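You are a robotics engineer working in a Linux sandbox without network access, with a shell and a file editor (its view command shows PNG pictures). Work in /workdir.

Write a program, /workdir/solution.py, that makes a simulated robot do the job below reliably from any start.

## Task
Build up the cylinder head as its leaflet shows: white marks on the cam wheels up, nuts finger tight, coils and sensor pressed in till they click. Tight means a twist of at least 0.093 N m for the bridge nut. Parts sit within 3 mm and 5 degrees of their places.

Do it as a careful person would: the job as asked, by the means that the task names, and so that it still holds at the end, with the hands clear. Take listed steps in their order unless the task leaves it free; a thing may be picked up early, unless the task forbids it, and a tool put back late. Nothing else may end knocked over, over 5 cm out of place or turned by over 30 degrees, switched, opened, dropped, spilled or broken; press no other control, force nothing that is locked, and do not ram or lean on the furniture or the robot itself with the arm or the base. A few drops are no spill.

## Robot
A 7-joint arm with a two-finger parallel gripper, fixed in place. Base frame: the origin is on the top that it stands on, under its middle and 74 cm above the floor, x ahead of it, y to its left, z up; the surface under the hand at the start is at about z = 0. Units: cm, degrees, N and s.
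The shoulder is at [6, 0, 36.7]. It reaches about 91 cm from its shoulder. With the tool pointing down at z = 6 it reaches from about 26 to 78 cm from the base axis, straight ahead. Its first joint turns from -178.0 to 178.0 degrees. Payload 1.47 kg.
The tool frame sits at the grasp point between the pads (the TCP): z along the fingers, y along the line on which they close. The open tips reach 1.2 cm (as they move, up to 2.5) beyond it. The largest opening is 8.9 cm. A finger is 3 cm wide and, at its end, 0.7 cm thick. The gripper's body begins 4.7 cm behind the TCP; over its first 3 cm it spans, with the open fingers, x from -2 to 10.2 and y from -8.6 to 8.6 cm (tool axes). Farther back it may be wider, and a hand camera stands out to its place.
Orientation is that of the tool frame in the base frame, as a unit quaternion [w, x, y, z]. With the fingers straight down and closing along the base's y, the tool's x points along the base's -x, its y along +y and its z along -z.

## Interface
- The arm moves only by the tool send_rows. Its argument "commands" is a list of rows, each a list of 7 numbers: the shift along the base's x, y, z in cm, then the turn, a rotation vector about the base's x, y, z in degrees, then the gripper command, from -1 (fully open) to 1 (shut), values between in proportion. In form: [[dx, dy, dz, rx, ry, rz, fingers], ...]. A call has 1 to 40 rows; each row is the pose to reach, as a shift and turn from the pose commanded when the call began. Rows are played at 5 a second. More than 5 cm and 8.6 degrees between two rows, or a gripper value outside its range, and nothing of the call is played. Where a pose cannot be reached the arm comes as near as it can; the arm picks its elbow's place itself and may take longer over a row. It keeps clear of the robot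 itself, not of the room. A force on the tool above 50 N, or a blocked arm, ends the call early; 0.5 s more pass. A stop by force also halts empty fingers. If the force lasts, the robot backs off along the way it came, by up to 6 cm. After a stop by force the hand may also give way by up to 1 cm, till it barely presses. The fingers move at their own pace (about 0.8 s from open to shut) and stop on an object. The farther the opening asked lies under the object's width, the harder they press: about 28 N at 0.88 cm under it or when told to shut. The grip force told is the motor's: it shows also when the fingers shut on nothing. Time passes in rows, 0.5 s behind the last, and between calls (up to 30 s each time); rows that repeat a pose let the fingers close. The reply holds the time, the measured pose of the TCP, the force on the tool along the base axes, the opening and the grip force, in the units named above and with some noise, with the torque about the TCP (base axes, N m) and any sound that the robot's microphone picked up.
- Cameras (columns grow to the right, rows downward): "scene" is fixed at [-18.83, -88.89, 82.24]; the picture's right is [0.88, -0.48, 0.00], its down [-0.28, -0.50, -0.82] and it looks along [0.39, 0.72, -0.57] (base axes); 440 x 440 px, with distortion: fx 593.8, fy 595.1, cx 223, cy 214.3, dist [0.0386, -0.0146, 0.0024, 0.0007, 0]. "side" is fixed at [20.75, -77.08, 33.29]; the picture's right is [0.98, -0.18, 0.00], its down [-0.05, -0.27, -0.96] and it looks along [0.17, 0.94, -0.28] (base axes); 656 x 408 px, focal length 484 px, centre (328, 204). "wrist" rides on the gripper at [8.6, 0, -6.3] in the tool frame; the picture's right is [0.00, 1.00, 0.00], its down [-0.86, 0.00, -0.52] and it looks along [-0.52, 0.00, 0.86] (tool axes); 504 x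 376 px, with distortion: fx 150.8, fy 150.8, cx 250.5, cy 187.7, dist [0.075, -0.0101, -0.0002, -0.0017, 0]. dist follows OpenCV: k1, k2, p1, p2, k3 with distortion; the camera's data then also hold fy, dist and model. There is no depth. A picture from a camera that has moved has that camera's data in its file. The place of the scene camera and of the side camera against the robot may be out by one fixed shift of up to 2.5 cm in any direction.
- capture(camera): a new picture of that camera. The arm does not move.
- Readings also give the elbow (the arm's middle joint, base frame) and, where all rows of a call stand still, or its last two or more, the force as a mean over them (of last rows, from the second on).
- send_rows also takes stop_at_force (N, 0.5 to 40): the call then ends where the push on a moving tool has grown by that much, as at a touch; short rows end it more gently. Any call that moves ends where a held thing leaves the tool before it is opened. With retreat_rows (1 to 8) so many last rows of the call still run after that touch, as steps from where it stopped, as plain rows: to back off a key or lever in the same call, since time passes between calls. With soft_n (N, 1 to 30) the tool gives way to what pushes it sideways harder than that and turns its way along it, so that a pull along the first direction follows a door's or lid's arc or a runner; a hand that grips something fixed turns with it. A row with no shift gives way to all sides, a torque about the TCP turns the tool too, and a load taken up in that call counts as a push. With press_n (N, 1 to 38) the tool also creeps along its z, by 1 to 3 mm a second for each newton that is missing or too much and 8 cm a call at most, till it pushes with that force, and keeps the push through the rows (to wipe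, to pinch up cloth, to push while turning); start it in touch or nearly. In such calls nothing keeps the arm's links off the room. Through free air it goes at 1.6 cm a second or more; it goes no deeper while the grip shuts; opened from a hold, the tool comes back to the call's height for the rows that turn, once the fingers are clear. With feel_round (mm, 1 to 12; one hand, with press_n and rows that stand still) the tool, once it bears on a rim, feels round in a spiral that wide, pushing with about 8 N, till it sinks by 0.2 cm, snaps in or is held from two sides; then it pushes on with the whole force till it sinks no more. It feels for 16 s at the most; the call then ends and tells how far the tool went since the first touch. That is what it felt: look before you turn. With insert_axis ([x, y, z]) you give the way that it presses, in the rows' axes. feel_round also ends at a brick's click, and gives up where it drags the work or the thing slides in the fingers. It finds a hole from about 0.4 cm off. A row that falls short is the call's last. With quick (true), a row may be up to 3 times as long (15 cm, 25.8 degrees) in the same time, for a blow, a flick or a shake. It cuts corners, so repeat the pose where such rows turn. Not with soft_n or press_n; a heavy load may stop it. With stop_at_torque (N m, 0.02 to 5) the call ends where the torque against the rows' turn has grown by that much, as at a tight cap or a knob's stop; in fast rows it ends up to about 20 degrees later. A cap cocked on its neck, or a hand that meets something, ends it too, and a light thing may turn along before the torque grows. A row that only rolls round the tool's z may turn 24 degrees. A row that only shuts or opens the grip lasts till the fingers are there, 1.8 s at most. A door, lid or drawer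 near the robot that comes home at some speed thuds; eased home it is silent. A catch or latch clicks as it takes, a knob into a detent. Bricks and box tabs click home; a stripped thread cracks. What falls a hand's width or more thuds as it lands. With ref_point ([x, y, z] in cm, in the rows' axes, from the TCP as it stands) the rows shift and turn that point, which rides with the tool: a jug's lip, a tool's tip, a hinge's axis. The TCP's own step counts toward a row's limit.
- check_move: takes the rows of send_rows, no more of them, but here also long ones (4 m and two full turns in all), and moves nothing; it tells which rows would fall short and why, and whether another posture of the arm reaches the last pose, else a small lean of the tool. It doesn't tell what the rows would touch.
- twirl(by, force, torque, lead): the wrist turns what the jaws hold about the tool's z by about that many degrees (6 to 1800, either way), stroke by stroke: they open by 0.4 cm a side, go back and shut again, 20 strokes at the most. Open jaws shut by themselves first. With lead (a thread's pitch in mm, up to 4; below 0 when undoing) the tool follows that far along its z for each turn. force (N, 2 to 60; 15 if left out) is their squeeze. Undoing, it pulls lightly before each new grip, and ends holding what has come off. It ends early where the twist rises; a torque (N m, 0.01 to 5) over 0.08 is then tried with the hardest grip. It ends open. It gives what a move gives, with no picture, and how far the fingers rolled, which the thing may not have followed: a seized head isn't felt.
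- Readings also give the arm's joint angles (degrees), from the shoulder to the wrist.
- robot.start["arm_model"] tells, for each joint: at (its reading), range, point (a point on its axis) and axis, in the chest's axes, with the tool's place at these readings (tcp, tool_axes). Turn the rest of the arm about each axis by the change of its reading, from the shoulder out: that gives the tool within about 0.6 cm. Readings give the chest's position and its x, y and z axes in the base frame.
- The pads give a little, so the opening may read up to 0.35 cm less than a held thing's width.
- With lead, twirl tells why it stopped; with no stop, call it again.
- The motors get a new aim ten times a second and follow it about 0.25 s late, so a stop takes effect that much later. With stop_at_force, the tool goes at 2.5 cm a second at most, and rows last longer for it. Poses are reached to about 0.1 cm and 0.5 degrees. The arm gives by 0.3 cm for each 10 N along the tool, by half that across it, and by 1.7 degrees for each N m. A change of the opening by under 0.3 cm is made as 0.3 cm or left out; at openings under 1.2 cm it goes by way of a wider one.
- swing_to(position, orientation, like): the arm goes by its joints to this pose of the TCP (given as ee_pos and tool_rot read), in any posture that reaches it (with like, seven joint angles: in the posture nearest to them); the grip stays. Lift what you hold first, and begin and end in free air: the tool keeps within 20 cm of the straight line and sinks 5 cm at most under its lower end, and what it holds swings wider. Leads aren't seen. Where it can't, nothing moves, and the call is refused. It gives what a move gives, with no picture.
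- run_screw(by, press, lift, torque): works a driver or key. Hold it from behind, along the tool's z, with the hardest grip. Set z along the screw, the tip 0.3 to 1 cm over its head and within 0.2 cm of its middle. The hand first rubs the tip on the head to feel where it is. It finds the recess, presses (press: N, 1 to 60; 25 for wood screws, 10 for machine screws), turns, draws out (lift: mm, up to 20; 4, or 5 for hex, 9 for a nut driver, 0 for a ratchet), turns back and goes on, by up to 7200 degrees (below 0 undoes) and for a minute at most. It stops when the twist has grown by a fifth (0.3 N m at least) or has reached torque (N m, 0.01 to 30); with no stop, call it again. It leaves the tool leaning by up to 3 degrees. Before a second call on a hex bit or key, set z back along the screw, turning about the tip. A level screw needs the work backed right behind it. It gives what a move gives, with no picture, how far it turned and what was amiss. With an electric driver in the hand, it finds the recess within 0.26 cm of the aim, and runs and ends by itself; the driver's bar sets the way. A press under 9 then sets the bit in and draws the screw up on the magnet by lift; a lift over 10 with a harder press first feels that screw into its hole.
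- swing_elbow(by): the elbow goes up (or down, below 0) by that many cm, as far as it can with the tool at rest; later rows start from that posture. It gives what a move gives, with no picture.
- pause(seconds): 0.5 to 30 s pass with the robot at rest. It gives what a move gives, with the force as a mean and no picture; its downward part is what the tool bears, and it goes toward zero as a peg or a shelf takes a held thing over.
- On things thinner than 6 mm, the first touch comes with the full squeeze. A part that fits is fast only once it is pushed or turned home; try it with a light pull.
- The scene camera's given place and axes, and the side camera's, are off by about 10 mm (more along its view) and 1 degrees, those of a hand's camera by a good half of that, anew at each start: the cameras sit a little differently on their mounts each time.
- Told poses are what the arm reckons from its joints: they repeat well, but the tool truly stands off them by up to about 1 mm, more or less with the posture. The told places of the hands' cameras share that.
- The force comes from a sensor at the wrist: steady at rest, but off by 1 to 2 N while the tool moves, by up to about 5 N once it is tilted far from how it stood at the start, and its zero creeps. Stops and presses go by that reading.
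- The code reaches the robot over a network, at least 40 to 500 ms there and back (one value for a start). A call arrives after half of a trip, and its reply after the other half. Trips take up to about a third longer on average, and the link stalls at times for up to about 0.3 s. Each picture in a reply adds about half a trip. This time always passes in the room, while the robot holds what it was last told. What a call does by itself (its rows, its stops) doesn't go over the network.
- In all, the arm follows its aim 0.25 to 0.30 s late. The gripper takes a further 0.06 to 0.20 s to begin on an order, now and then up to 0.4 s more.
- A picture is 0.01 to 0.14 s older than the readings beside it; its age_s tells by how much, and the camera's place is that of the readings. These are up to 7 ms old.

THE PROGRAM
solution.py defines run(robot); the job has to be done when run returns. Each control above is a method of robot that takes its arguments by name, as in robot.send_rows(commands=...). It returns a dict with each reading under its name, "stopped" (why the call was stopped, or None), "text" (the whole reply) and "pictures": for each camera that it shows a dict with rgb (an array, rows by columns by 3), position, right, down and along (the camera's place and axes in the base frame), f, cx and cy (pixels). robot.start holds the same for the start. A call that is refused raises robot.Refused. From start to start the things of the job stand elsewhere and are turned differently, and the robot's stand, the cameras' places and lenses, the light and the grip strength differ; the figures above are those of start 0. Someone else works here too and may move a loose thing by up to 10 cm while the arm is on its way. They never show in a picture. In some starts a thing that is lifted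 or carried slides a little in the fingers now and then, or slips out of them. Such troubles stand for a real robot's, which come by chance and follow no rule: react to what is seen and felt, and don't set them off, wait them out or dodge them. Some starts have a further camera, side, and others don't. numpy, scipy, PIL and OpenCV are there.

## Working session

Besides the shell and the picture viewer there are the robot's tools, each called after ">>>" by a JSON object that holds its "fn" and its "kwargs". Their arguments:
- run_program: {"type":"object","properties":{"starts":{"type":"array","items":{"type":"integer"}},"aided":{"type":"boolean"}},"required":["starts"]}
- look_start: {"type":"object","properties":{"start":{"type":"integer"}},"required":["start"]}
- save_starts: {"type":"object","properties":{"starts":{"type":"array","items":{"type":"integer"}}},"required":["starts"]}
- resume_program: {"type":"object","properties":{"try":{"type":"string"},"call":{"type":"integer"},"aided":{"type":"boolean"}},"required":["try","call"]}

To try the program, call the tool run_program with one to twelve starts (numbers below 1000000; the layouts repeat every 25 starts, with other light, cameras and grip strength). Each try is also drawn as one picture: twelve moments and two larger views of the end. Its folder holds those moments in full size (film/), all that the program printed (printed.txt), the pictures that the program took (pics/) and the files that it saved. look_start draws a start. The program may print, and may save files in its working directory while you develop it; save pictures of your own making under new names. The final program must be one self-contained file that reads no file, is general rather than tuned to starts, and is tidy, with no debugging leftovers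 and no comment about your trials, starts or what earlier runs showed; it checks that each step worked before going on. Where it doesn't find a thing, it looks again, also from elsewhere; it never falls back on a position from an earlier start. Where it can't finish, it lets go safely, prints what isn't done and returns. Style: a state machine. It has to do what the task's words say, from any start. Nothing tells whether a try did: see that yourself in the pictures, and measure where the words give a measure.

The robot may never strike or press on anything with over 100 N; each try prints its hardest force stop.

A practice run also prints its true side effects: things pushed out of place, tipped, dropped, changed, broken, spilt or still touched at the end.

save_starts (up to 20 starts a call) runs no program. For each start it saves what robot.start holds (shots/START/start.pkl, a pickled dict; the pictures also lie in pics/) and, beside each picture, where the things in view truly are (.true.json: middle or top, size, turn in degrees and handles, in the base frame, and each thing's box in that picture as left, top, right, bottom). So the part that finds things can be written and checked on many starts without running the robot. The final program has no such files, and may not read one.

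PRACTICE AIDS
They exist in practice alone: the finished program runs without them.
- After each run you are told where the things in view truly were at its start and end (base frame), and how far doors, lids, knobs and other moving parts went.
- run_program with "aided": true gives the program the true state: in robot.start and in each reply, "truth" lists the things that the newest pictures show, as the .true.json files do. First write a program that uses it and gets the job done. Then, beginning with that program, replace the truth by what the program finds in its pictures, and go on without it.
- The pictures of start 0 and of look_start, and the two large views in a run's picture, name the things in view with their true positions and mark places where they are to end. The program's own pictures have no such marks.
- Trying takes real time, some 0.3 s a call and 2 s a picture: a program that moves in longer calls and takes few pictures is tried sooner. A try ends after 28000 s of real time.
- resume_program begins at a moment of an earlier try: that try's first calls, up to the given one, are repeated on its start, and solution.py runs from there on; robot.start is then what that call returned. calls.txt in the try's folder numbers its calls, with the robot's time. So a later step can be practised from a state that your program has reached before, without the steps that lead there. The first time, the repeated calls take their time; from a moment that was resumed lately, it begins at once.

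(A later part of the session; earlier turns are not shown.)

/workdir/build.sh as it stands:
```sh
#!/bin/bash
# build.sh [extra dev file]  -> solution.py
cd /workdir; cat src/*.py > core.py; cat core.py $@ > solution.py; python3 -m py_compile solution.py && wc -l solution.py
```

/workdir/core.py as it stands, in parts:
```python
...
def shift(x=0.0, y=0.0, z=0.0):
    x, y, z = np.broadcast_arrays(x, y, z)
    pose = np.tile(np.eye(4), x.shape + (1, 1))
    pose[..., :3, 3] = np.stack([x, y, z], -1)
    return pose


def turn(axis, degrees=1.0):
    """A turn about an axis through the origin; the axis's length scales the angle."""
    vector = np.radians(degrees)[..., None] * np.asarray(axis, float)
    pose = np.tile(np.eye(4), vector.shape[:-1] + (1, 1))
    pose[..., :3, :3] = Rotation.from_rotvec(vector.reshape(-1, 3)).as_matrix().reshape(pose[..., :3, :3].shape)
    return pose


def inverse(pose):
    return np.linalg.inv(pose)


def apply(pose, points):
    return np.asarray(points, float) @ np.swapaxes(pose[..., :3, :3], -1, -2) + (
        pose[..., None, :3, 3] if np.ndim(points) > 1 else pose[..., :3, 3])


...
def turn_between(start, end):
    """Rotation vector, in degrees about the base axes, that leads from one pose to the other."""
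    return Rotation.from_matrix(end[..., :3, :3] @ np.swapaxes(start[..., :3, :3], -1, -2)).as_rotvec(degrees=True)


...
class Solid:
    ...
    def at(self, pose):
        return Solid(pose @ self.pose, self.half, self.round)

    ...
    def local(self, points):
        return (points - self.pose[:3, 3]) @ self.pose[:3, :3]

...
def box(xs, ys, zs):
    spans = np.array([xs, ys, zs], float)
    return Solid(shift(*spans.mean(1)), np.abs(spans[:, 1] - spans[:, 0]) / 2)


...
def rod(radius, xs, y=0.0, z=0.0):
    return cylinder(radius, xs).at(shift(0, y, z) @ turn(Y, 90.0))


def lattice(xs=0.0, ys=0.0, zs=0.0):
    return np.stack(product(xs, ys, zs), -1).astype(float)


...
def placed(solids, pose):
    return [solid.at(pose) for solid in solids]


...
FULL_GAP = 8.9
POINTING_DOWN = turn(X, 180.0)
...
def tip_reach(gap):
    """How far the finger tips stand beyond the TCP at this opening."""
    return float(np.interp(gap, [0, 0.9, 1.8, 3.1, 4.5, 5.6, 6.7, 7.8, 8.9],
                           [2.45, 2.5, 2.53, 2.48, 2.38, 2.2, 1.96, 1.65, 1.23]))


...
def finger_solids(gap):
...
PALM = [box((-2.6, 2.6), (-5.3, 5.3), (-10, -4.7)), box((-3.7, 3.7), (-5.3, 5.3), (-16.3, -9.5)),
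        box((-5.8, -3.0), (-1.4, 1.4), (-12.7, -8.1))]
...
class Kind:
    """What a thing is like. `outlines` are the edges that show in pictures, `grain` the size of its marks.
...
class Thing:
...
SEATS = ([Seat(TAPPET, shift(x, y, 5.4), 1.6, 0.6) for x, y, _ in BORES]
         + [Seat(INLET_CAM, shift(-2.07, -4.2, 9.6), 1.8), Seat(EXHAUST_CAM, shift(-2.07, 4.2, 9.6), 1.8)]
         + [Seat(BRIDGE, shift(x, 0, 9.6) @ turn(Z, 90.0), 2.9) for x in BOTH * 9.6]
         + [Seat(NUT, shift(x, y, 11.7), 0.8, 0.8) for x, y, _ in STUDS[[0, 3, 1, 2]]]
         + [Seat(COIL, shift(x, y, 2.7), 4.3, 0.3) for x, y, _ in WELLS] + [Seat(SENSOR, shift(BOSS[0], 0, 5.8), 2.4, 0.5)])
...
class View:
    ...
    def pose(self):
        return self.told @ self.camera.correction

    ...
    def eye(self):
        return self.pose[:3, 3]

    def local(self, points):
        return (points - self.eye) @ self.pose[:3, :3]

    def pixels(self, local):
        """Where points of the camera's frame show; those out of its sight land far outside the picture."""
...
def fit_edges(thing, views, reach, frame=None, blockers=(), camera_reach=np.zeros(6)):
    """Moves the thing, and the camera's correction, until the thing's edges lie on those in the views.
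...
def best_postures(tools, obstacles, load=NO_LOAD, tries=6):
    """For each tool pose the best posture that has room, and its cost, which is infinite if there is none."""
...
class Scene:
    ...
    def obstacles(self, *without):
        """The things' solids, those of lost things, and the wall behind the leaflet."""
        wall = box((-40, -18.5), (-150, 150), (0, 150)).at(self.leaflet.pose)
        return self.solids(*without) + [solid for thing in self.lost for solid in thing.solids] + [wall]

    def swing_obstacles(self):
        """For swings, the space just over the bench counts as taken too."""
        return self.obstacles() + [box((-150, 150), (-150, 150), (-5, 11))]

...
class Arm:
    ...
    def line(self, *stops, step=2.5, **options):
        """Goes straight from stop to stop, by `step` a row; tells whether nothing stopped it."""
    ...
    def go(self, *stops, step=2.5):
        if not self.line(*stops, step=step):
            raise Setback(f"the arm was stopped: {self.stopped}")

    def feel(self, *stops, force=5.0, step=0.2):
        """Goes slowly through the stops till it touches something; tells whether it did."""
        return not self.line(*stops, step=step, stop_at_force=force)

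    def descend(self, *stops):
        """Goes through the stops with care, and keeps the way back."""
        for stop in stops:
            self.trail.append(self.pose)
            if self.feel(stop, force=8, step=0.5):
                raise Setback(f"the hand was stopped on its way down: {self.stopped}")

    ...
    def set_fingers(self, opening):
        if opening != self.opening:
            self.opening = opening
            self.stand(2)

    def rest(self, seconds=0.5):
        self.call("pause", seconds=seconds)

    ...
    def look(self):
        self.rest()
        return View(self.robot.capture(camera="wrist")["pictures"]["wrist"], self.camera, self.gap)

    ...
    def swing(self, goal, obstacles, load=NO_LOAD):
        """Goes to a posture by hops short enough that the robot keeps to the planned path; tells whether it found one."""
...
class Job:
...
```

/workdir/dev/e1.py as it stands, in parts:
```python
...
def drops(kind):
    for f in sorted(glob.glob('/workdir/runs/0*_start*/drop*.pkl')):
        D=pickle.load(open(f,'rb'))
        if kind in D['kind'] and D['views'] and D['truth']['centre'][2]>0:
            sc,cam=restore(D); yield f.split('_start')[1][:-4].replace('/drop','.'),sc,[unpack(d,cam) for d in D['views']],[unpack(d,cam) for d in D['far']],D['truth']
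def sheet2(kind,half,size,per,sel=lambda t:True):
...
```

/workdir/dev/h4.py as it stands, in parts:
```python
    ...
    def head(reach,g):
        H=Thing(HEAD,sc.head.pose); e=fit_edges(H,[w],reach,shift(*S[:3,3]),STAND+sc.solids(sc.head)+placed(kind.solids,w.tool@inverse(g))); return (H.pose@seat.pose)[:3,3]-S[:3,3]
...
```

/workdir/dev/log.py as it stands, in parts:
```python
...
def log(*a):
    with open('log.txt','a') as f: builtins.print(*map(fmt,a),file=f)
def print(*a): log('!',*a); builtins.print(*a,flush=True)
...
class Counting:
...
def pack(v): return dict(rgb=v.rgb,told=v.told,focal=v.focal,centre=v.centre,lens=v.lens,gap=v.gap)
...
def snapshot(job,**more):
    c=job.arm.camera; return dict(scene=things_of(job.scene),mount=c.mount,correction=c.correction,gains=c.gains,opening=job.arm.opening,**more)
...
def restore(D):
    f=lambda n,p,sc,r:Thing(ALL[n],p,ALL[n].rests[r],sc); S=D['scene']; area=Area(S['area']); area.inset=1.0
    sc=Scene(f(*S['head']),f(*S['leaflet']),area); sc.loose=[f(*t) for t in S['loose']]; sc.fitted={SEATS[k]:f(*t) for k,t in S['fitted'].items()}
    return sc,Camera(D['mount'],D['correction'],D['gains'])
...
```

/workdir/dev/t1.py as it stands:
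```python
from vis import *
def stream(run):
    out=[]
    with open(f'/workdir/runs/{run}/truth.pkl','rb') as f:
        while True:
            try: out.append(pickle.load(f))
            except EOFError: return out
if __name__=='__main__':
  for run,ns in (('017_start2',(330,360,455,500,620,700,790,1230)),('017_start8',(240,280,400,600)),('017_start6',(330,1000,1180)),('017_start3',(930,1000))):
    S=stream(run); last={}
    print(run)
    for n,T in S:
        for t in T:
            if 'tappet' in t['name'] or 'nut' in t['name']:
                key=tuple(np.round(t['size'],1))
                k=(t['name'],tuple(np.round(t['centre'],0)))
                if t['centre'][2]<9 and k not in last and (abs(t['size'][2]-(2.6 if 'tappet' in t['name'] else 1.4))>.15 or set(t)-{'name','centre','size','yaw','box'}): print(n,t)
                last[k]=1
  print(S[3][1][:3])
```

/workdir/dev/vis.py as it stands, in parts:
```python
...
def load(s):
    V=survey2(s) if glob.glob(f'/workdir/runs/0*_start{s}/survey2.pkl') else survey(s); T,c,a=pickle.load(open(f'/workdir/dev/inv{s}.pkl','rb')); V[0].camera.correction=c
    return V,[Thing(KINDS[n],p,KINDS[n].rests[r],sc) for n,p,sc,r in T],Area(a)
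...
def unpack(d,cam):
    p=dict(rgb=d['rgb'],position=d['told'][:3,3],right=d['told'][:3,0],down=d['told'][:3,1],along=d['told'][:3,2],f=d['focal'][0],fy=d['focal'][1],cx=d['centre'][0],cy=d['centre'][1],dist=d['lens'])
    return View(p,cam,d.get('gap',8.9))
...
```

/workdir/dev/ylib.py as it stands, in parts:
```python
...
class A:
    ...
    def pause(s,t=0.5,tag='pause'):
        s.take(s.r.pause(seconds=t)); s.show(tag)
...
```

```bash
cd /workdir && grep -n "CHOOSE\|TIGHTEN" runs/017_start0/log.txt | sed -n 9,20p; cat dev/x_drop.py; ls runs/017_start0/state*; grep -n "^  head" runs/017_start0/log.txt | tail -3; grep "^head" runs/017_start0/log.txt
```

```text
126:CHOOSE #388 t592 cpu42 m212
144:CHOOSE #434 t657 cpu43 m212
162:CHOOSE #478 t721 cpu45 m212
180:CHOOSE #524 t788 cpu46 m212
198:CHOOSE #569 t853 cpu47 m212
216:CHOOSE #613 t915 cpu48 m212
236:CHOOSE #659 t996 cpu49 m212
251:TIGHTEN #698 t1049 cpu49 m212
259:CHOOSE #707 t1212 cpu49 m212
265:CHOOSE #711 t1216 cpu50 m212
269:CHOOSE #728 t1242 cpu50 m212
284:TIGHTEN #763 t1291 cpu51 m212

def run(robot):
    robot=Counting(robot); job=Job(robot); arm=job.arm
    rng=np.random.default_rng(int(os.getcwd().split('start')[-1]))
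    try: job.survey()
    except Setback: job.setbacks=1; job.survey()
    sc=job.scene; k=0
    for kind in (TAPPET,NUT,BRIDGE,TAPPET,NUT,INLET_CAM if rng.random()<.5 else EXHAUST_CAM,BRIDGE,TAPPET,NUT):
        try:
            parts=sorted(sc.parts(kind),key=lambda t:abs(length(t.middle-SHOULDER*X)-42))
            if not parts: continue
            thing=parts[0]; plan=job.plan=staged_transfer(sc,thing,source_place(sc,thing),[g for g in grips_of(kind) if g.fits],None)
            if plan is None: continue
            job.setbacks=1; job.pick(); way=plan.end.way(plan.grip)
            if not job.arrive(way.loaded,way.tool,load_of(kind,job.grip)): log('noarrive')
            big=kind.size>5
            T=moved(arm.pose,-rng.uniform(0,6 if not big else 4)*Z)@turn(Y,rng.uniform(-1,1)*(15 if big else 60))@turn(X,rng.uniform(-1,1)*(20 if big else 10))
            if not arm.reaches([T]): T=arm.pose
            top=arm.pose; arm.go(T); at=apply(arm.pose@inverse(job.grip.tool),kind.middle); tilt=angle_between(arm.pose[:3,2],-Z)
            arm.set_fingers(FULL_GAP); job.grip=None; arm.rest(3.0); arm.go(moved(top,6*Z)); v=arm.look()
            name={TAPPET:'bucket tappet',NUT:'bridge nut',BRIDGE:'bearing bridge'}.get(kind,kind.name)
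            def new(): return [t for t in robot.truth if t['name']==name and all(length(o.middle-t['centre'])>1.2 for o in sc.parts(kind)+sc.lost)]
            far=[v]; T=new()
            area=Area([at],14)
            if not T or kind.size<3:
                for j in range(2):
                    far+=job.look_over(area,far,2); T=new() or T
                    if T: break
            if not T: log('drop',kind.name,at,'not seen'); continue
            t=T[0]; log('drop',kind.name,at,tilt,'->',t['centre'],t['tilt'],t['yaw'],length((t['centre']-at)[:2]))
            c=np.array(t['centre']); yaw=t['yaw']+90*(kind is BRIDGE)
            pose=turn(Z,float(yaw)); pose=moved(pose,c-apply(pose,kind.middle)); thing=Thing(kind,pose,kind.rests[0])
            focus=c if kind not in (INLET_CAM,EXHAUST_CAM) else apply(pose,[-11.5,0,0])
            az=yaw+np.array([0,90,180,270.])+(rng.uniform(0,90) if kind.size<3 else 0)
            views=job.look_closely(thing,focus,[Z,*apply(turn(Z,az),unit(np.array([1,0,1.])))])
            pickle.dump(snapshot(job,views=[pack(v) for v in views],far=[pack(v) for v in far],truth=(new() or [t])[0],kind=kind.name),open(f'drop{k}.pkl','wb')); k+=1
            log('   views',[round(length(v.eye-focus)) for v in views],robot.t)
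            sc.lost.append(thing)
        except Setback as e:
            log('setback',e)
            with suppress(Setback):
                arm.set_fingers(FULL_GAP); job.grip=None; arm.retreat()
runs/017_start0/state136.pkl
runs/017_start0/state181.pkl
runs/017_start0/state228.pkl
runs/017_start0/state234.pkl
runs/017_start0/state251.pkl
runs/017_start0/state297.pkl
runs/017_start0/state343.pkl
runs/017_start0/state388.pkl
runs/017_start0/state434.pkl
runs/017_start0/state478.pkl
runs/017_start0/state524.pkl
runs/017_start0/state569.pkl
runs/017_start0/state613.pkl
runs/017_start0/state659.pkl
runs/017_start0/state707.pkl
runs/017_start0/state711.pkl
runs/017_start0/state728.pkl
runs/017_start0/state771.pkl
runs/017_start0/state819.pkl
runs/017_start0/state88.pkl
302:  head 0.64 [-0.00 -0.06 0.01] T[0.00 0.01 0.05]
304:  head 0.61 [-0.01 -0.06 0.02] T[0.00 0.01 0.05]
311:  head 0.66 [0.03 -0.07 -0.02] T[0.00 0.01 0.05]
head 0.76 [28.0 19.99] -90.02 [0.00 0.01 -0.29] [-0.86 -0.21 -0.05]
```

```bash
cd /workdir && cat > dev/x_cam.py <<'E'

def run(robot):
    robot=Counting(robot)
    D=pickle.load(open('/workdir/runs/017_start0/state659.pkl','rb')); robot.n=659
    robot.start=dict(robot.r.pause(seconds=.5)); robot.start['pictures']=robot.r.capture(camera='wrist')['pictures']; robot.n+=2
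    job=Job(robot); job.scene,job.arm.camera=restore(D); job.arm.opening=D['opening']; arm=job.arm; sc=job.scene; H=sc.head.pose
    V=[]
    def measure(tag):
        v=arm.look(); out=[]
        for seat in SEATS[8:10]:
            th=Thing(seat.kind,H@seat.pose); f=th.pose; ed=fit_edges(th,[v],[.2,.15,.15,10,0,0],f,[])
            T=[t for t in robot.truth if t['name']==seat.kind.name]
            out+=['|',ed,turn_between(np.eye(4),inverse(f)@th.pose)[0],(inverse(f)@th.pose)[:3,3],T[0].get('tilt') if T else None]
        log(tag,robot.n,robot.t,*out); V.append(pack(v)); pickle.dump(snapshot(job,views=V),open('cam.pkl','wb'))
    def tool(y,tipz,x=-15.85,gap=3.0): return H@shift(x,y,tipz+tip_reach(gap))@turn(Z,180.)@POINTING_DOWN
    arm.set_fingers(FULL_GAP)
    top=tool(0,19)
    j,c=best_postures(top[None],sc.obstacles()); log(j,c)
    log(arm.swing(j[0],sc.swing_obstacles()))
    arm.descend(tool(0,14.5))
    for k in range(8):
        measure('rest'); arm.rest(30)
    arm.set_fingers(3.0)
    for y in (-4.2,4.2):
        arm.go(tool(y,14.5)); measure('over')
        log('down',arm.feel(tool(y,11.5),force=4,step=.2),apply(inverse(H),arm.pose[:3,3]),arm.gap); measure('down')
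        h=arm.gap/2
        for goal in (0.0,0.15,-0.1):
            # the +y pad (or the -y one) pushes the mark till its middle is at goal
            side=-1 if goal>=0 else 1
            for s in ((-1,1) if goal==0 else (side,)):
                log('push',goal,s,arm.feel(tool(y+goal+s*(0.3-h),11.5),force=4,step=.1),arm.force); arm.rest(); log('   ',apply(inverse(H),arm.pose[:3,3]),arm.force)
                arm.go(tool(y,11.5),step=.5); measure('pushed')
        arm.go(tool(y,14.5),step=1)
    arm.go(tool(0,14.5)); arm.set_fingers(FULL_GAP)
    for k in range(6):
        measure('rest'); arm.rest(30)
E
./build.sh dev/log.py dev/x_cam.py
```

```text
2332 solution.py
```

>>> {"fn": "resume_program", "kwargs": {"try": "017_start0", "call": 659, "aided": true}}

```text
start 0: the program ran to its end; ended at 1546 s after 105 calls; force stops 0; side effects: none; picture: runs/020_start0/film.png
truly, at the start (base frame, cm): cylinder head middle [28.0, 18.3, 6.3], turned -90.0 degrees; bucket tappet middle [42.9, 1.4, 1.3], turned 63.0 degrees; bucket tappet middle [27.8, -31.1, 1.3], turned 45.0 degrees; bucket tappet middle [21.5, -22.0, 2.3], turned 42.0 degrees; bucket tappet middle [34.5, -15.9, 1.3], turned -17.0 degrees; bucket tappet middle [33.8, -4.0, 1.3], turned -166.0 degrees; bucket tappet middle [29.0, 1.7, 1.3], turned 43.0 degrees; bucket tappet middle [22.1, -32.4, 1.3], turned -42.0 degrees; bucket tappet middle [56.7, -5.3, 1.3], turned 19.0 degrees; inlet camshaft middle [30.6, 57.1, 4.0], turned -81.0 degrees; exhaust camshaft middle [39.6, 58.6, 4.0], turned -81.0 degrees; bearing bridge middle [16.1, 50.4, 1.1], turned 133.0 degrees; bearing bridge middle [15.5, 38.2, 1.1], turned -67.0 degrees; bridge nut middle [44.3, 19.4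, 0.7], turned -124.0 degrees; bridge nut middle [50.5, -16.6, 0.7], turned -129.0 degrees; bridge nut middle [51.7, -6.0, 0.7], turned -33.0 degrees
truly, at the end (base frame, cm): cylinder head middle [28.0, 18.3, 6.3], turned -90.0 degrees; bucket tappet middle [32.2, 26.1, 6.7], turned -144.0 degrees; bucket tappet middle [23.8, 26.1, 6.7], turned -151.0 degrees; bucket tappet middle [23.8, 13.9, 6.7], turned -172.0 degrees; bucket tappet middle [23.8, 17.7, 6.7], turned 110.0 degrees; bucket tappet middle [32.2, 17.7, 6.7], turned -23.0 degrees; bucket tappet middle [32.2, 13.9, 6.7], turned -140.0 degrees; bucket tappet middle [23.8, 22.3, 6.7], turned 126.0 degrees; bucket tappet middle [32.2, 22.3, 6.7], turned -177.0 degrees; inlet camshaft middle [23.8, 22.0, 9.6], turned -90.0 degrees; exhaust camshaft middle [32.2, 22.1, 9.6], turned -90.0 degrees; bearing bridge middle [28.0, 10.5, 10.7], turned 89.0 degrees; bearing bridge middle [28.0, 29.6, 10.7], turned -90.0 degrees; bridge nut middle [44.3, 19.4, 0.7], turned -124.0 degrees; bridge nut middle [50.5, -16.6, 0.7], turned -129.0 degrees; bridge nut middle [51.7, -6.0, 0.7], turned -33.0 degrees
```

```bash
cd /workdir && cat runs/020_start0/log.txt | cut -c1-150; cd dev; cat > c3.py <<'E'
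from t2 import *
D=pickle.load(open('/workdir/runs/020_start0/cam.pkl','rb')); sc,cam=restore(D); V=[unpack(d,cam) for d in D['views']]
print(len(V))
a=cv2.resize(V[0].rgb,None,fx=2,fy=2,interpolation=cv2.INTER_CUBIC); b=cv2.resize(V[10].rgb,None,fx=2,fy=2,interpolation=cv2.INTER_CUBIC)
Image.fromarray(np.concatenate([a[200:700,150:850],b[200:700,150:850]],1)).save('/workdir/v/a.png')
E
python3 c3.py
```

```text
[-15.17 1.44 73.7 136.7 -2.03 43.0 -30.0] [0.54]
True
rest 667 1007.80 | 0.59 1.62 [0.01 -0.05 0.15] 2 | 0.61 4.39 [-0.12 0.03 0.17] 3
rest 670 1040.20 | 0.59 1.86 [0.02 -0.04 0.14] 2 | 0.60 4.02 [-0.10 0.04 0.16] 3
rest 673 1072.50 | 0.58 1.66 [0.02 -0.05 0.15] 2 | 0.61 4.37 [-0.11 0.04 0.16] 3
rest 676 1104.90 | 0.59 1.77 [0.02 -0.05 0.14] 2 | 0.60 3.90 [-0.11 0.04 0.17] 3
rest 679 1137.20 | 0.57 1.62 [-0.02 -0.05 0.16] 2 | 0.60 4.17 [-0.11 0.04 0.17] 3
rest 682 1169.50 | 0.58 1.57 [0.00 -0.05 0.15] 2 | 0.60 3.93 [-0.11 0.04 0.17] 3
rest 685 1201.90 | 0.58 1.69 [0.02 -0.05 0.15] 2 | 0.60 3.92 [-0.11 0.05 0.16] 3
rest 688 1234.30 | 0.58 1.64 [0.01 -0.05 0.15] 2 | 0.60 4.30 [-0.11 0.05 0.17] 3
over 693 1269.80 | 0.62 1.22 [-0.08 -0.02 0.18] 2 | 0.57 2.14 [-0.13 -0.03 0.23] 3
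down False [-15.90 -4.24 13.94] 3.00
down 696 1275.50 | 0.62 1.11 [0.11 -0.02 0.11] 2 | 0.48 10.67 [-0.12 -0.05 0.29] 3
push 0.00 -1 False [0.50 0.30 -0.60]
    [-15.86 -3.02 13.93] [0.60 0.40 -0.50]
pushed 701 1283.00 | 0.58 0.93 [0.08 -0.01 0.11] 2 | 0.47 2.35 [-0.11 -0.02 0.25] 3
push 0.00 1 False [0.60 0.10 -0.20]
    [-15.85 -5.41 13.99] [0.60 0.00 -0.50]
pushed 706 1290.70 | 0.61 0.96 [0.12 -0.03 0.10] 2 | 0.46 2.86 [-0.13 -0.04 0.28] 3
push 0.15 -1 False [0.50 0.30 -0.10]
    [-15.92 -2.84 14.02] [0.50 0.50 -0.20]
pushed 711 1298.50 | 0.60 1.05 [0.10 -0.01 0.11] 2 | 0.47 -8.38 [-0.19 -0.04 0.32] 3
push -0.10 1 False [0.80 0.30 -0.20]
    [-15.80 -5.48 13.94] [0.80 0.50 -0.30]
pushed 716 1306.20 | 0.58 1.37 [0.08 -0.00 0.13] 2 | 0.42 -10.84 [-0.12 0.02 0.25] 3
over 720 1310.90 | 0.50 -5.78 [0.01 0.08 0.13] 2 | 0.61 2.13 [-0.15 0.00 0.19] 3
down False [-15.91 4.17 14.00] 3.00
down 723 1316.30 | 0.42 3.86 [0.11 -0.10 0.14] 2 | 0.58 1.95 [0.01 -0.02 0.15] 3
push 0.00 -1 False [0.30 -0.20 -0.20]
    [-15.84 5.39 13.99] [0.30 -0.10 -0.10]
pushed 728 1323.90 | 0.46 -5.50 [0.04 0.05 0.13] 2 | 0.57 2.68 [0.04 -0.02 0.13] 3
push 0.00 1 False [0.40 0.30 -0.10]
    [-15.85 3.05 13.94] [0.30 0.40 -0.10]
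pushed 733 1331.40 | 0.43 -4.31 [0.12 -0.01 -0.01] 2 | 0.60 2.59 [0.03 -0.05 0.13] 4
push 0.15 -1 False [0.30 0.50 -0.30]
    [-15.83 5.53 14.01] [0.20 0.60 -0.30]
pushed 738 1339.20 | 0.47 -6.00 [0.04 0.08 0.17] 2 | 0.57 3.37 [0.05 -0.01 0.14] 4
push -0.10 1 False [0.40 0.10 -0.10]
    [-15.92 2.92 13.96] [0.40 0.20 0.00]
pushed 743 1346.70 | 0.51 -7.50 [-0.02 0.01 0.21] 2 | 0.59 3.30 [0.06 -0.04 0.13] 4
rest 748 1353.10 | 0.62 1.51 [-0.02 -0.07 0.17] 2 | 0.60 5.08 [-0.06 -0.01 0.15] 4
rest 751 1385.50 | 0.61 1.60 [-0.00 -0.06 0.16] 2 | 0.58 5.12 [-0.07 -0.01 0.15] 4
rest 754 1417.80 | 0.62 1.63 [-0.04 -0.06 0.18] 2 | 0.58 5.23 [-0.08 0.00 0.15] 4
rest 757 1450.20 | 0.60 1.55 [-0.00 -0.06 0.16] 2 | 0.58 4.97 [-0.06 0.00 0.15] 4
rest 760 1482.50 | 0.60 1.50 [0.00 -0.06 0.16] 2 | 0.59 5.47 [-0.06 -0.00 0.15] 4
rest 763 1514.80 | 0.61 1.48 [0.01 -0.07 0.16] 2 | 0.60 5.33 [-0.05 -0.00 0.14] 4
26
```

View /workdir/v/a.png

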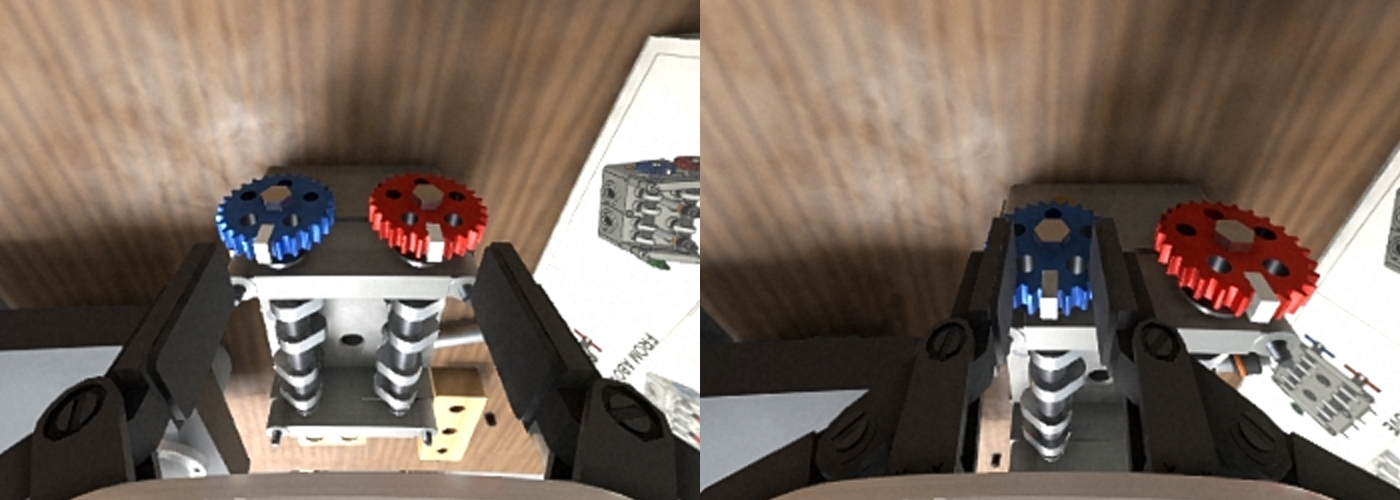

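```bash
cd /workdir/dev; cat > c3.py <<'E'
from t2 import *
D=pickle.load(open('/workdir/runs/020_start0/cam.pkl','rb')); sc,cam=restore(D); V=[unpack(d,cam) for d in D['views']]
def rect(vs,seat,x,res=.0125,half=3.7):
    a=np.arange(-half,half,res); P=lattice(x,-a,-a)  # y,z
    P=apply(sc.head.pose@seat.pose,P); im=np.mean([cv2.remap(v.rgb,v.pixels(v.local(P)).reshape(len(a),len(a),2).astype(np.float32),None,cv2.INTER_CUBIC) for v in vs],0).transpose(1,0,2)
    im=np.ascontiguousarray((255*(im/255)**.6).astype(np.uint8))
    for k in range(-3,4):
        p=int((half-k)/res); cv2.line(im,(p,0),(p,12),(0,255,0)); cv2.line(im,(0,p),(12,p),(0,255,0))
    return im
Image.fromarray(np.concatenate([rect(V[:8],SEATS[8],-12.05),rect(V[8:9],SEATS[8],-12.05),rect(V[14:15],SEATS[9],-12.05)],1)).save('/workdir/v/a.png')
E
python3 c3.py
```

```text
(no output)
```

View /workdir/v/a.png

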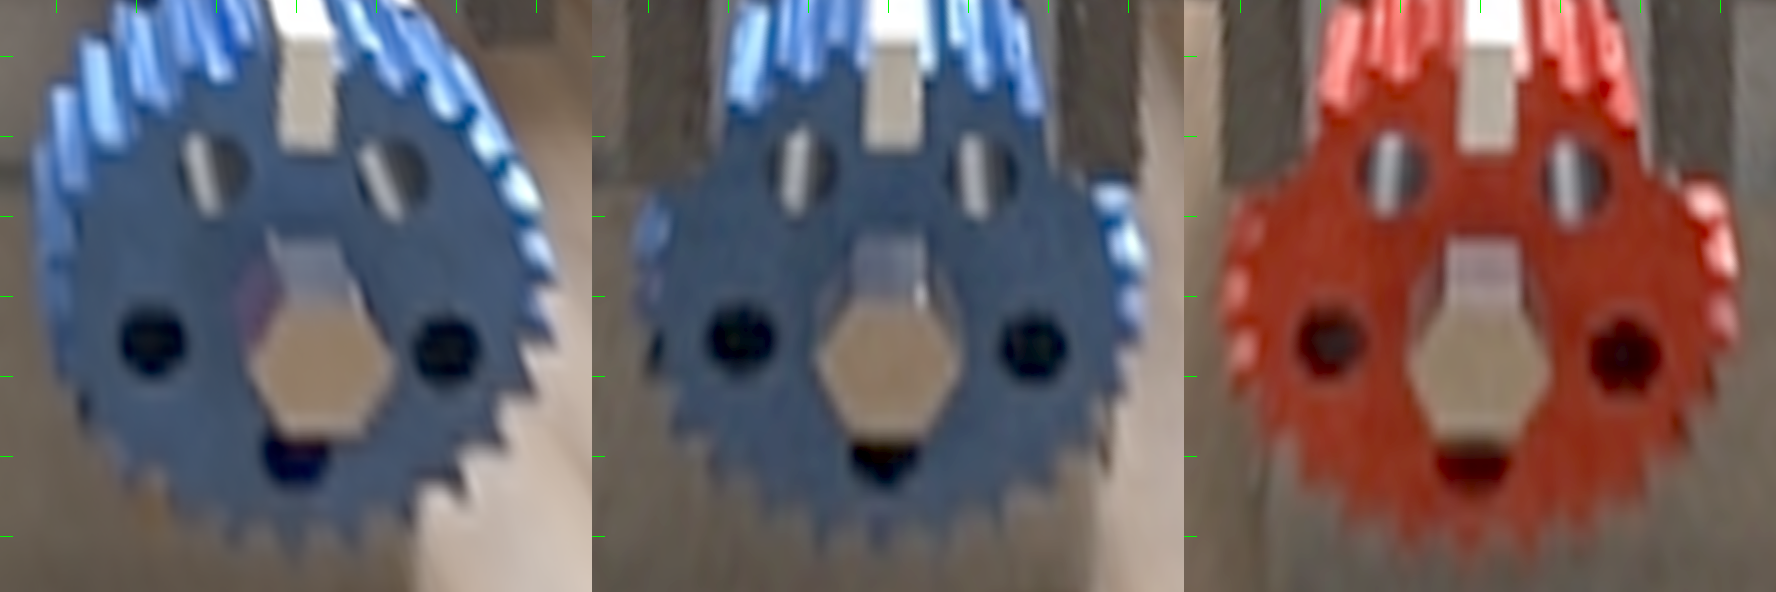

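```bash
cd /workdir/dev; export OMP_NUM_THREADS=1; cat > c4.py <<'E'
from t2 import *
D=pickle.load(open('/workdir/runs/020_start0/cam.pkl','rb')); sc,cam=restore(D); V=[unpack(d,cam) for d in D['views']]
for i,v in enumerate(V):
    if 8<=i<20: v.hand=placed(finger_solids(3.0)+PALM[:1],v.tool)
def wheel(R=1.9,r=.42,w=.34,z0=1.8,z1=3.17,p=.08,x0=-12.05,x1=-11.05):
    body=rod(2.95,(x0,x1)); mark=box((x0-p,x1+p),(-w,w),(z0,z1)); bolt=rod(.85,(-12.7,-12))
    holes=[rod(r,(x,x),0,-R).at(turn(X,a)) for x in (x0,x1) for a in np.arange(0.,360,72)]
    return Kind('wheel',[body,mark,bolt],[mark]+holes,[],.4)
def ev(K,idx):
    out=[]
    for i,s in idx:
        th=Thing(K,sc.head.pose@SEATS[s].pose); f=th.pose@shift(-11.55); p0=th.pose
        e=fit_edges(th,[V[i]],[.2,.12,.08,7,0,0],f,[]); d=inverse(f)@th.pose@inverse(p0)@f
        out.append((e or 0,turn_between(np.eye(4),d)[0],*d[:3,3]))
    return np.array(out)
idx=[(0,8),(3,8),(8,8),(9,8),(21,8),(0,9),(3,9),(8,9),(14,9),(15,9),(21,9),(19,9)]
P=dict(R=1.9,r=.42,w=.34,z0=1.8,z1=3.17,p=.08,x1=-11.05)
best=ev(wheel(**P),idx)[:,0].mean()
for it in range(2):
  for k in P:
    for d in (-.04,.04):
        while True:
            Q=dict(P); Q[k]+=d; s=ev(wheel(**Q),idx)[:,0].mean()
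            if s>best+.002: best,P=s,Q
            else: break
print(P,best); print(ev(wheel(**P),idx))
E
python3 c4.py
```

```text
{'R': 1.94, 'r': 0.42, 'w': 0.34, 'z0': 1.9200000000000002, 'z1': 3.37, 'p': 0.12, 'x1': -11.05} 0.8901105728452533
[[ 0.88  1.33 -0.02 -0.04  0.01]
 [ 0.88  1.33 -0.02 -0.04  0.02]
 [ 0.87  1.71 -0.01 -0.    0.  ]
 [ 0.86  1.81  0.03  0.01  0.01]
 [ 0.89  1.6  -0.01 -0.06 -0.  ]
 [ 0.91  3.24 -0.09  0.04  0.01]
 [ 0.9   3.22 -0.1   0.04  0.02]
 [ 0.93  3.35 -0.07  0.07 -0.  ]
 [ 0.91  2.8  -0.07  0.01  0.02]
 [ 0.88  2.66 -0.05  0.    0.04]
 [ 0.92  4.59 -0.07  0.03  0.  ]
 [ 0.86  4.15  0.01 -0.01  0.01]]
```

```bash
cd /workdir; grep -h "twirl" runs/017_start{0,5,9}/log.txt | cut -c1-230 | head -24; grep -A12 "^ *69[5-9] " runs/017_start0/calls.txt | head -5; grep -h -B3 -A14 "INSERT.*t\(2040\|2209\)" runs/017_start5/log.txt | cut -c1-200
```

```text
  twirl [0.03 -0.01 -0.31] 72.70 2.13 None fingers rolled: 720.0
  twirl [0.09 -0.04 -0.54] 70.30 2.13 None fingers rolled: 720.0
  twirl [0.09 -0.05 -0.88] 65.40 2.13 None fingers rolled: 720.0
  twirl [0.09 -0.04 -0.89] 76.20 2.13 the twist at the wrist rose to the torque asked for fingers rolled: 1.0
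  twirl [0.06 -0.02 -0.38] 48.50 2.40 None fingers rolled: 720.0
  twirl [0.07 -0.01 -0.67] 47.70 2.32 None fingers rolled: 720.0
  twirl [0.12 -0.04 -0.98] 31.10 2.24 the twist at the wrist rose to the torque asked for fingers rolled: 673.0
  twirl [0.03 0.02 -0.35] 107.80 2.24 None fingers rolled: 720.0
  twirl [-0.01 0.06 -0.61] 109.70 2.13 None fingers rolled: 720.0
  twirl [0.03 0.06 -0.93] 47.10 2.13 the twist at the wrist rose to the torque asked for fingers rolled: 668.0
  twirl [-0.01 -0.06 -0.01] -0.20 2.13 None fingers rolled: 720.0
  twirl [-0.04 -0.09 -0.24] 1.70 2.13 None fingers rolled: 720.0
  twirl [0.03 -0.04 -0.44] 1.90 2.04 None fingers rolled: 720.0
  twirl [0.01 -0.03 -0.53] -13.90 2.13 the twist at the wrist rose to the torque asked for fingers rolled: 164.0
  twirl [0.01 0.01 -0.29] 5.00 2.13 None fingers rolled: 720.0
  twirl [-0.05 -0.04 -0.57] 3.60 2.13 None fingers rolled: 720.0
  twirl [0.05 0.01 -0.91] 4.00 2.13 None fingers rolled: 720.0
  twirl [0.05 0.02 -0.93] 13.30 2.13 the twist at the wrist rose to the torque asked for fingers rolled: 2.0
  twirl [0.08 0.10 -0.26] 169.60 2.37 None fingers rolled: 720.0
  twirl [0.05 0.07 -0.50] 170.10 2.28 None fingers rolled: 720.0
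  twirl [0.08 0.04 -0.75] 169.50 2.31 None fingers rolled: 720.0
  twirl [0.08 -0.04 -0.83] -16.10 2.28 the twist at the wrist rose to the torque asked for fingers rolled: 31.0
  twirl [0.05 -0.01 -0.38] 78.30 2.13 None fingers rolled: 720.0
  twirl [0.05 -0.02 -0.58] 79.40 2.13 None fingers rolled: 720.0
695 1044.8 s pause
696 1045.7 s send_rows
697 1047.0 s pause
698 1048.6 s send_rows
699 1096.4 s twirl
  hand ref 934 0.65 0.67 [0.03 0.00 -0.03] -0.45 3.00 
CARRY #937 t2032 cpu57 m206
  hand now 939 0.54 0.56 [0.04 0.02 -0.03] -0.58 3.00 
INSERT #943 t2040 cpu57 m206
  hand now 945 0.55 0.55 [0.01 -0.02 -0.00] 0.06 3.00 
  head 0.50 [-0.14 0.12 -0.16] T[-0.11 -0.02 0.05]
  hand now 949 0.54 0.55 [0.02 -0.01 0.00] -0.06 3.00 
  head 0.45 [-0.02 -0.00 -0.12] T[-0.11 -0.02 0.05]
  lowered True 0.27 [-3.60 0.20 -1.00] 3.00
PRESS #959 t2069 cpu57 m206
  top -0.45 [-0.10 0.10 0.70]
    ['heard: snap'] send_rows 967
  push 18 [0.15 0.29 -0.60] [-0.40 0.00 1.30] True
CHECK #969 t2091 cpu57 m206
  head 0.55 [-0.07 0.00 -0.18] T[-0.11 -0.02 0.05]
  check 0.62 [0.00 -0.02 0.30] [0.00 0.00 -0.00] 
CHOOSE #971 t2092 cpu57 m206
  plan 17 coil [57.5 -5.06 1.33] STAGE 4.56 w 2.00 lean 2 3
--
  hand ref 1033 0.64 0.64 [-0.01 0.00 0.01] 0.29 3.00 
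CARRY #1036 t2203 cpu65 m206
  hand now 1038 0.65 0.65 [-0.01 0.01 -0.00] 0.20 2.97 
INSERT #1041 t2209 cpu65 m206
  hand now 1043 0.57 0.56 [-0.03 0.04 0.01] 0.49 2.97 
  head 0.50 [-0.06 0.25 -0.00] T[-0.11 -0.02 0.05]
  hand now 1047 0.53 0.50 [-0.04 0.02 0.03] 0.93 2.97 
  head 0.48 [-0.07 0.11 -0.11] T[-0.11 -0.02 0.05]
  lowered True 3.75 [-2.30 -0.30 -4.10] 2.97
  pressed {} 2.04 [-0.03 -0.04] [-2.80 -2.40 -2.70] None
  pressed {'feel_round': 5} 0.20 [0.13 -0.14] [-2.70 0.20 3.00] None
PRESS #1059 t2254 cpu65 m206
  top -0.46 [-0.20 0.60 0.30]
  push 18 [0.13 0.13 -0.46] [-0.10 0.40 1.60] False
    ['heard: snap'] send_rows 1068
  push 32 [0.21 0.24 -0.57] [-0.40 -0.10 1.90] True
CHECK #1070 t2279 cpu65 m206
  head 0.52 [-0.08 0.01 -0.27] T[-0.11 -0.02 0.05]
```

```bash
cd /workdir; for s in 0 1 2 3 4 5 6 7 8 9; do echo "== $s: picks $(grep -c '  shut' runs/017_start$s/log.txt)"; grep -n -B4 "slipped out\|left the\|leaves" runs/017_start$s/log.txt | grep -v "confirm\|head\|^--" | cut -c1-170 | head -24; done 2>/dev/null | head -90
```

```text
== 0: picks 16
== 1: picks 18
== 2: picks 18
106-  shut 2.76 2.80 [0.04 -0.04 0.07] [-0.90 -0.60 0.30]
107-  hand ref 335 0.66 0.66 [-0.18 0.00 0.13] -0.52 2.76 T[0.08 0.01 -0.17]
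108-    ['heard: thud'] send_rows 338
109:    stopped send_rows 338 stopped in row 6: the held thing left the tool; the commanded pose is now the measured one [69.6 -20.8 19.32] 0.00
110:! pick: the arm was stopped: stopped in row 6: the held thing left the tool; the commanded pose is now the measured one
157-  shut 2.80 2.80 [0.03 0.02 0.01] [-1.20 0.50 0.00]
158-  hand ref 467 0.70 0.73 [-0.04 0.00 0.05] -3.04 2.80 T[-0.04 0.07 -0.14]
159:    stopped send_rows 470 stopped in row 1: the held thing left the tool; the commanded pose is now the measured one [81.7 -21.5 8.18] 0.00
160:! pick: the arm was stopped: stopped in row 1: the held thing left the tool; the commanded pose is now the measured one
187-RECOVER #584 t978 cpu49 m232
188-CARRY #585 t980 cpu49 m232
189-  hand now 587 0.33 0.47 [0.16 -0.06 -0.56] 11.63 2.60 T[0.10 -1.10 0.35]
190-    ['heard: thud, thud'] swing_to 600
191:    stopped swing_to 600 the held thing left the tool; the commanded pose is now the measured one [38.5 17.72 30.7] 0.00
192:! carry: the arm was stopped: the held thing left the tool; the commanded pose is now the measured one
== 3: picks 18
318-RECOVER #866 t1899 cpu53 m205
319-CARRY #867 t1901 cpu53 m205
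320-  hand now 869 0.51 0.54 [-0.20 -0.02 0.03] -1.91 1.28 T[-0.06 -0.19 0.14]
321-    ['heard: thud'] swing_to 878
322:    stopped swing_to 878 the held thing left the tool; the commanded pose is now the measured one [5.93 32.1 30.0] 0.00
323:! carry: the arm was stopped: the held thing left the tool; the commanded pose is now the measured one
334-  hand ref 940 0.51 0.49 [0.16 -0.01 -0.23] 2.93 1.31 T[-0.04 -0.29 0.19]
335-CARRY #943 t2049 cpu55 m205
336-  hand now 945 0.83 0.80 [-0.20 0.02 0.20] 0.35 1.31 T[-0.09 -0.20 0.27]
337-    ['heard: thud'] swing_to 948
338:    stopped swing_to 948 the held thing left the tool; the commanded pose is now the measured one [3.76 44.0 30.5] 0.00
339:! carry: the arm was stopped: the held thing left the tool; the commanded pose is now the measured one
== 4: picks 7
== 5: picks 22
== 6: picks 20
86-  hand ref 304 0.75 0.75 [0.02 -0.00 -0.02] -0.17 2.76 T[-0.07 0.11 -0.13]
87-CARRY #307 t464 cpu44 m204
88-  hand now 309 0.71 0.68 [0.05 -0.00 -0.04] -0.12 2.76 T[-0.02 0.17 -0.15]
89-    ['heard: thud'] swing_to 310
90:    stopped swing_to 310 the held thing left the tool; the commanded pose is now the measured one [40.3 -22.5 22.3] 0.00
91:! carry: the arm was stopped: the held thing left the tool; the commanded pose is now the measured one
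340-  shut 1.48 1.40 [-0.01 -0.10 0.02] [0.20 1.00 -0.20]
341-  hand ref 982 0.76 0.77 [0.09 -0.00 -0.08] 0.81 1.48 T[-12.57 35.7 0.03]
342-    ['heard: thud'] send_rows 985
343:    stopped send_rows 985 stopped in row 6: the held thing left the tool; the commanded pose is now the measured one [43.7 -42.6 18.15] 0.00
344:! pick: the arm was stopped: stopped in row 6: the held thing left the tool; the commanded pose is now the measured one
394-RECOVER #1147 t2219 cpu64 m223
395-CARRY #1148 t2220 cpu64 m223
396-  hand now 1150 0.40 0.50 [0.28 -0.03 0.09] -0.29 1.28 T[-0.27 -0.21 -0.16]
397-    ['heard: thud'] swing_to 1162
398:    stopped swing_to 1162 the held thing left the tool; the commanded pose is now the measured one [44.5 22.5 35.5] 0.00
399:! carry: the arm was stopped: the held thing left the tool; the commanded pose is now the measured one
== 7: picks 18
== 8: picks 13
67-  shut 2.76 2.80 [-0.07 0.05 -0.00] [0.50 0.30 -0.10]
68-  hand ref 246 0.82 0.80 [0.03 0.00 -0.01] 0.78 2.76 T[-0.16 0.16 -0.21]
69:    stopped send_rows 248 stopped in row 4: the held thing left the tool; the commanded pose is now the measured one [22.8 -45.3 7.61] 0.00
70:! pick: the arm was stopped: stopped in row 4: the held thing left the tool; the commanded pose is now the measured one
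== 9: picks 21
```

```bash
cd /workdir/dev; cat e1.py; cat e2.py | head -40; grep -h "^drop" ../runs/019_start*/log.txt | awk '{print $2,$3}' | sort | uniq -c
```

```text
from t2 import *
def drops(kind):
    for f in sorted(glob.glob('/workdir/runs/0*_start*/drop*.pkl')):
        D=pickle.load(open(f,'rb'))
        if kind in D['kind'] and D['views'] and D['truth']['centre'][2]>0:
            sc,cam=restore(D); yield f.split('_start')[1][:-4].replace('/drop','.'),sc,[unpack(d,cam) for d in D['views']],[unpack(d,cam) for d in D['far']],D['truth']
def sheet2(kind,half,size,per,sel=lambda t:True):
    rows=[]
    for name,sc,V,F,t in sorted(drops(kind),key=lambda x:x[4]['tilt']):
        if not sel(t): continue
        ims=[crop(v,t['centre'],half,size) for v in V]; ims=[i for i in ims if i is not None]
        if not ims: continue
        r=np.ascontiguousarray(np.concatenate(ims+[np.zeros((size,size,3),np.uint8)]*(5-len(ims)),1)); cv2.putText(r,f"{name} t{t['tilt']}",(2,size-4),0,.4,(0,255,0)); rows.append(r)
    rows+=[rows[0]*0]*(-len(rows)%per)
    Image.fromarray(np.concatenate([np.concatenate(rows[i:i+per],1) for i in range(0,len(rows),per)])).save('/workdir/v/a.png')
if __name__=='__main__': sheet2('tappet',2.4,100,3)
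import time
def run(robot):
    x=X(robot); K=Kin(robot.start); t0=time.time()
    for i,(yaw,g) in enumerate([(180,-1),(180,1),(90,-1),(90,0),(90,0.5),(90,1)]):
        swing(x,K,[28,-45,18],down(yaw-10)); x.go(g=g,hold=4); x.snap(f'grip{i}','side'); x.snap(f'gripw{i}')
    print('t',time.time()-t0)
    for g in [-1,-0.5,0,0.3,0.6,0.8,1]:
        x.go([36,-36,5],g=g,hold=4); x.go([36,-36,3]); x.go([36,-36,0],step=0.15,stop_at_force=2)
        x.last=robot.pause(seconds=0.5); x.show('touch')
    print('t',time.time()-t0)
    x.go([36,-36,30],g=-1)
    k=0
    for yaw,pitch,p in [(180,0,[24,18,22]),(180,20,[22,18,18]),(180,-15,[28,18,19]),(135,0,[28,15,19]),(90,0,[28,22,19]),(90,-25,[28,14,19]),(45,0,[31,22,19]),(-45,0,[31,16,19]),(-90,0,[28,15,19]),(-90,-25,[28,22,19]),(-135,0,[26,16,19]),(90,20,[28,2,19]),(-90,20,[28,36,19]),(180,0,[24,8,16]),(180,0,[24,28,16])]:
        swing(x,K,p,down(yaw,pitch)); x.last=robot.pause(seconds=0.5); x.snap(f'head{k}'); pickle.dump(x.last,open(f'headr{k}.pkl','wb')); k+=1
    print('t',time.time()-t0)
    k=0
    for yaw,pitch,p in [(180,0,[28,57,14]),(180,0,[27,66,12]),(90,0,[31,60,14]),(90,30,[31,40,18]),(180,0,[14,44,12]),(90,0,[16,44,12]),(90,0,[42,-20,18]),(180,0,[40,-26,9]),(90,0,[43,-28,9]),(180,0,[40,-12,12]),(180,0,[24,-14,12])]:
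        x.go(x.p*[1,1,0]+[0,0,max(20,x.p[2])]);swing(x,K,[p[0],p[1],max(20,p[2])],down(yaw,pitch)); x.go(p); x.snap(f'part{k}'); pickle.dump(x.last,open(f'partr{k}.pkl','wb')); k+=1
    print('t',time.time()-t0)
      1 bridge [1.68
      1 bridge [11.29
      1 bridge [11.73
      1 bridge [13.95
      1 bridge [14.26
      1 bridge [14.27
      1 bridge [16.81
      1 bridge [22.3
      1 bridge [3.92
      1 bridge [37.1
      1 bridge [4.56
      1 bridge [5.93
      1 bridge [50.2
      1 bridge [6.09
      1 bridge [7.33
      1 bridge [7.35
      1 bridge [9.44
      2 exhaust camshaft
      1 nut [-0.45
      1 nut [0.02
      1 nut [0.78
      1 nut [0.95
      1 nut [10.12
      1 nut [13.56
      1 nut [14.78
      1 nut [19.16
      1 nut [20.5
      1 nut [24.3
      1 nut [26.9
      1 nut [30.1
      1 nut [30.5
      1 nut [33.0
      1 nut [35.0
      1 nut [35.4
      1 nut [35.7
      1 nut [37.2
      1 nut [37.8
      1 nut [40.5
      1 nut [40.7
      2 nut [41.7
      1 nut [46.3
      1 nut [52.2
      1 nut [54.0
      1 nut [55.5
      1 nut [8.07
      1 nut [8.38
      1 tappet [-0.01
      1 tappet [-0.13
      1 tappet [-0.51
      1 tappet [-1.51
      1 tappet [-1.52
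      1 tappet [-1.62
      1 tappet [0.48
      1 tappet [0.52
      1 tappet [0.56
      1 tappet [14.48
      1 tappet [14.55
      1 tappet [14.62
      1 tappet [2.45
      1 tappet [23.9
      1 tappet [24.2
      1 tappet [29.7
      1 tappet [30.8
      1 tappet [32.1
      1 tappet [35.8
      1 tappet [36.4
      1 tappet [36.8
      1 tappet [44.2
      1 tappet [53.8
      1 tappet [54.7
      1 tappet [8.00
```

```bash
cd /workdir/dev; python3 -c "
from e1 import *
for k in ('tappet','nut','bridge','cam'): print(k,sorted((t['tilt'],n) for n,_,_,_,t in drops(k)))
sheet2('tappet',2.2,96,3)"
```

```text
tappet [(0, '40.2'), (0, '40.5'), (0, '41.7'), (0, '42.0'), (0, '43.3'), (0, '43.5'), (0, '44.3'), (0, '44.6'), (0, '48.6'), (90, '41.3'), (90, '44.0'), (90, '45.0'), (90, '46.0'), (90, '47.0'), (90, '48.3'), (90, '49.0'), (90, '49.3'), (90, '49.5'), (180, '40.0'), (180, '43.0'), (180, '45.4'), (180, '46.4'), (180, '47.2')]
nut [(0, '40.1'), (0, '40.3'), (0, '41.1'), (0, '42.3'), (0, '44.1'), (0, '45.2'), (0, '47.5'), (0, '48.1'), (0, '48.7'), (93, '46.1'), (93, '46.5'), (95, '43.1'), (95, '43.6'), (98, '41.4'), (98, '44.4'), (98, '49.1'), (99, '47.3'), (101, '42.1'), (101, '43.4'), (101, '45.5'), (180, '48.4')]
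bridge [(0, '44.2'), (0, '44.5'), (0, '45.1'), (0, '45.3'), (0, '46.2'), (0, '47.4'), (0, '48.5'), (0, '49.4'), (90, '41.6'), (90, '43.2'), (90, '46.3'), (90, '47.1'), (90, '48.2'), (90, '49.2'), (180, '41.2'), (180, '42.2')]
cam [(1, '40.4'), (70, '41.5')]
```

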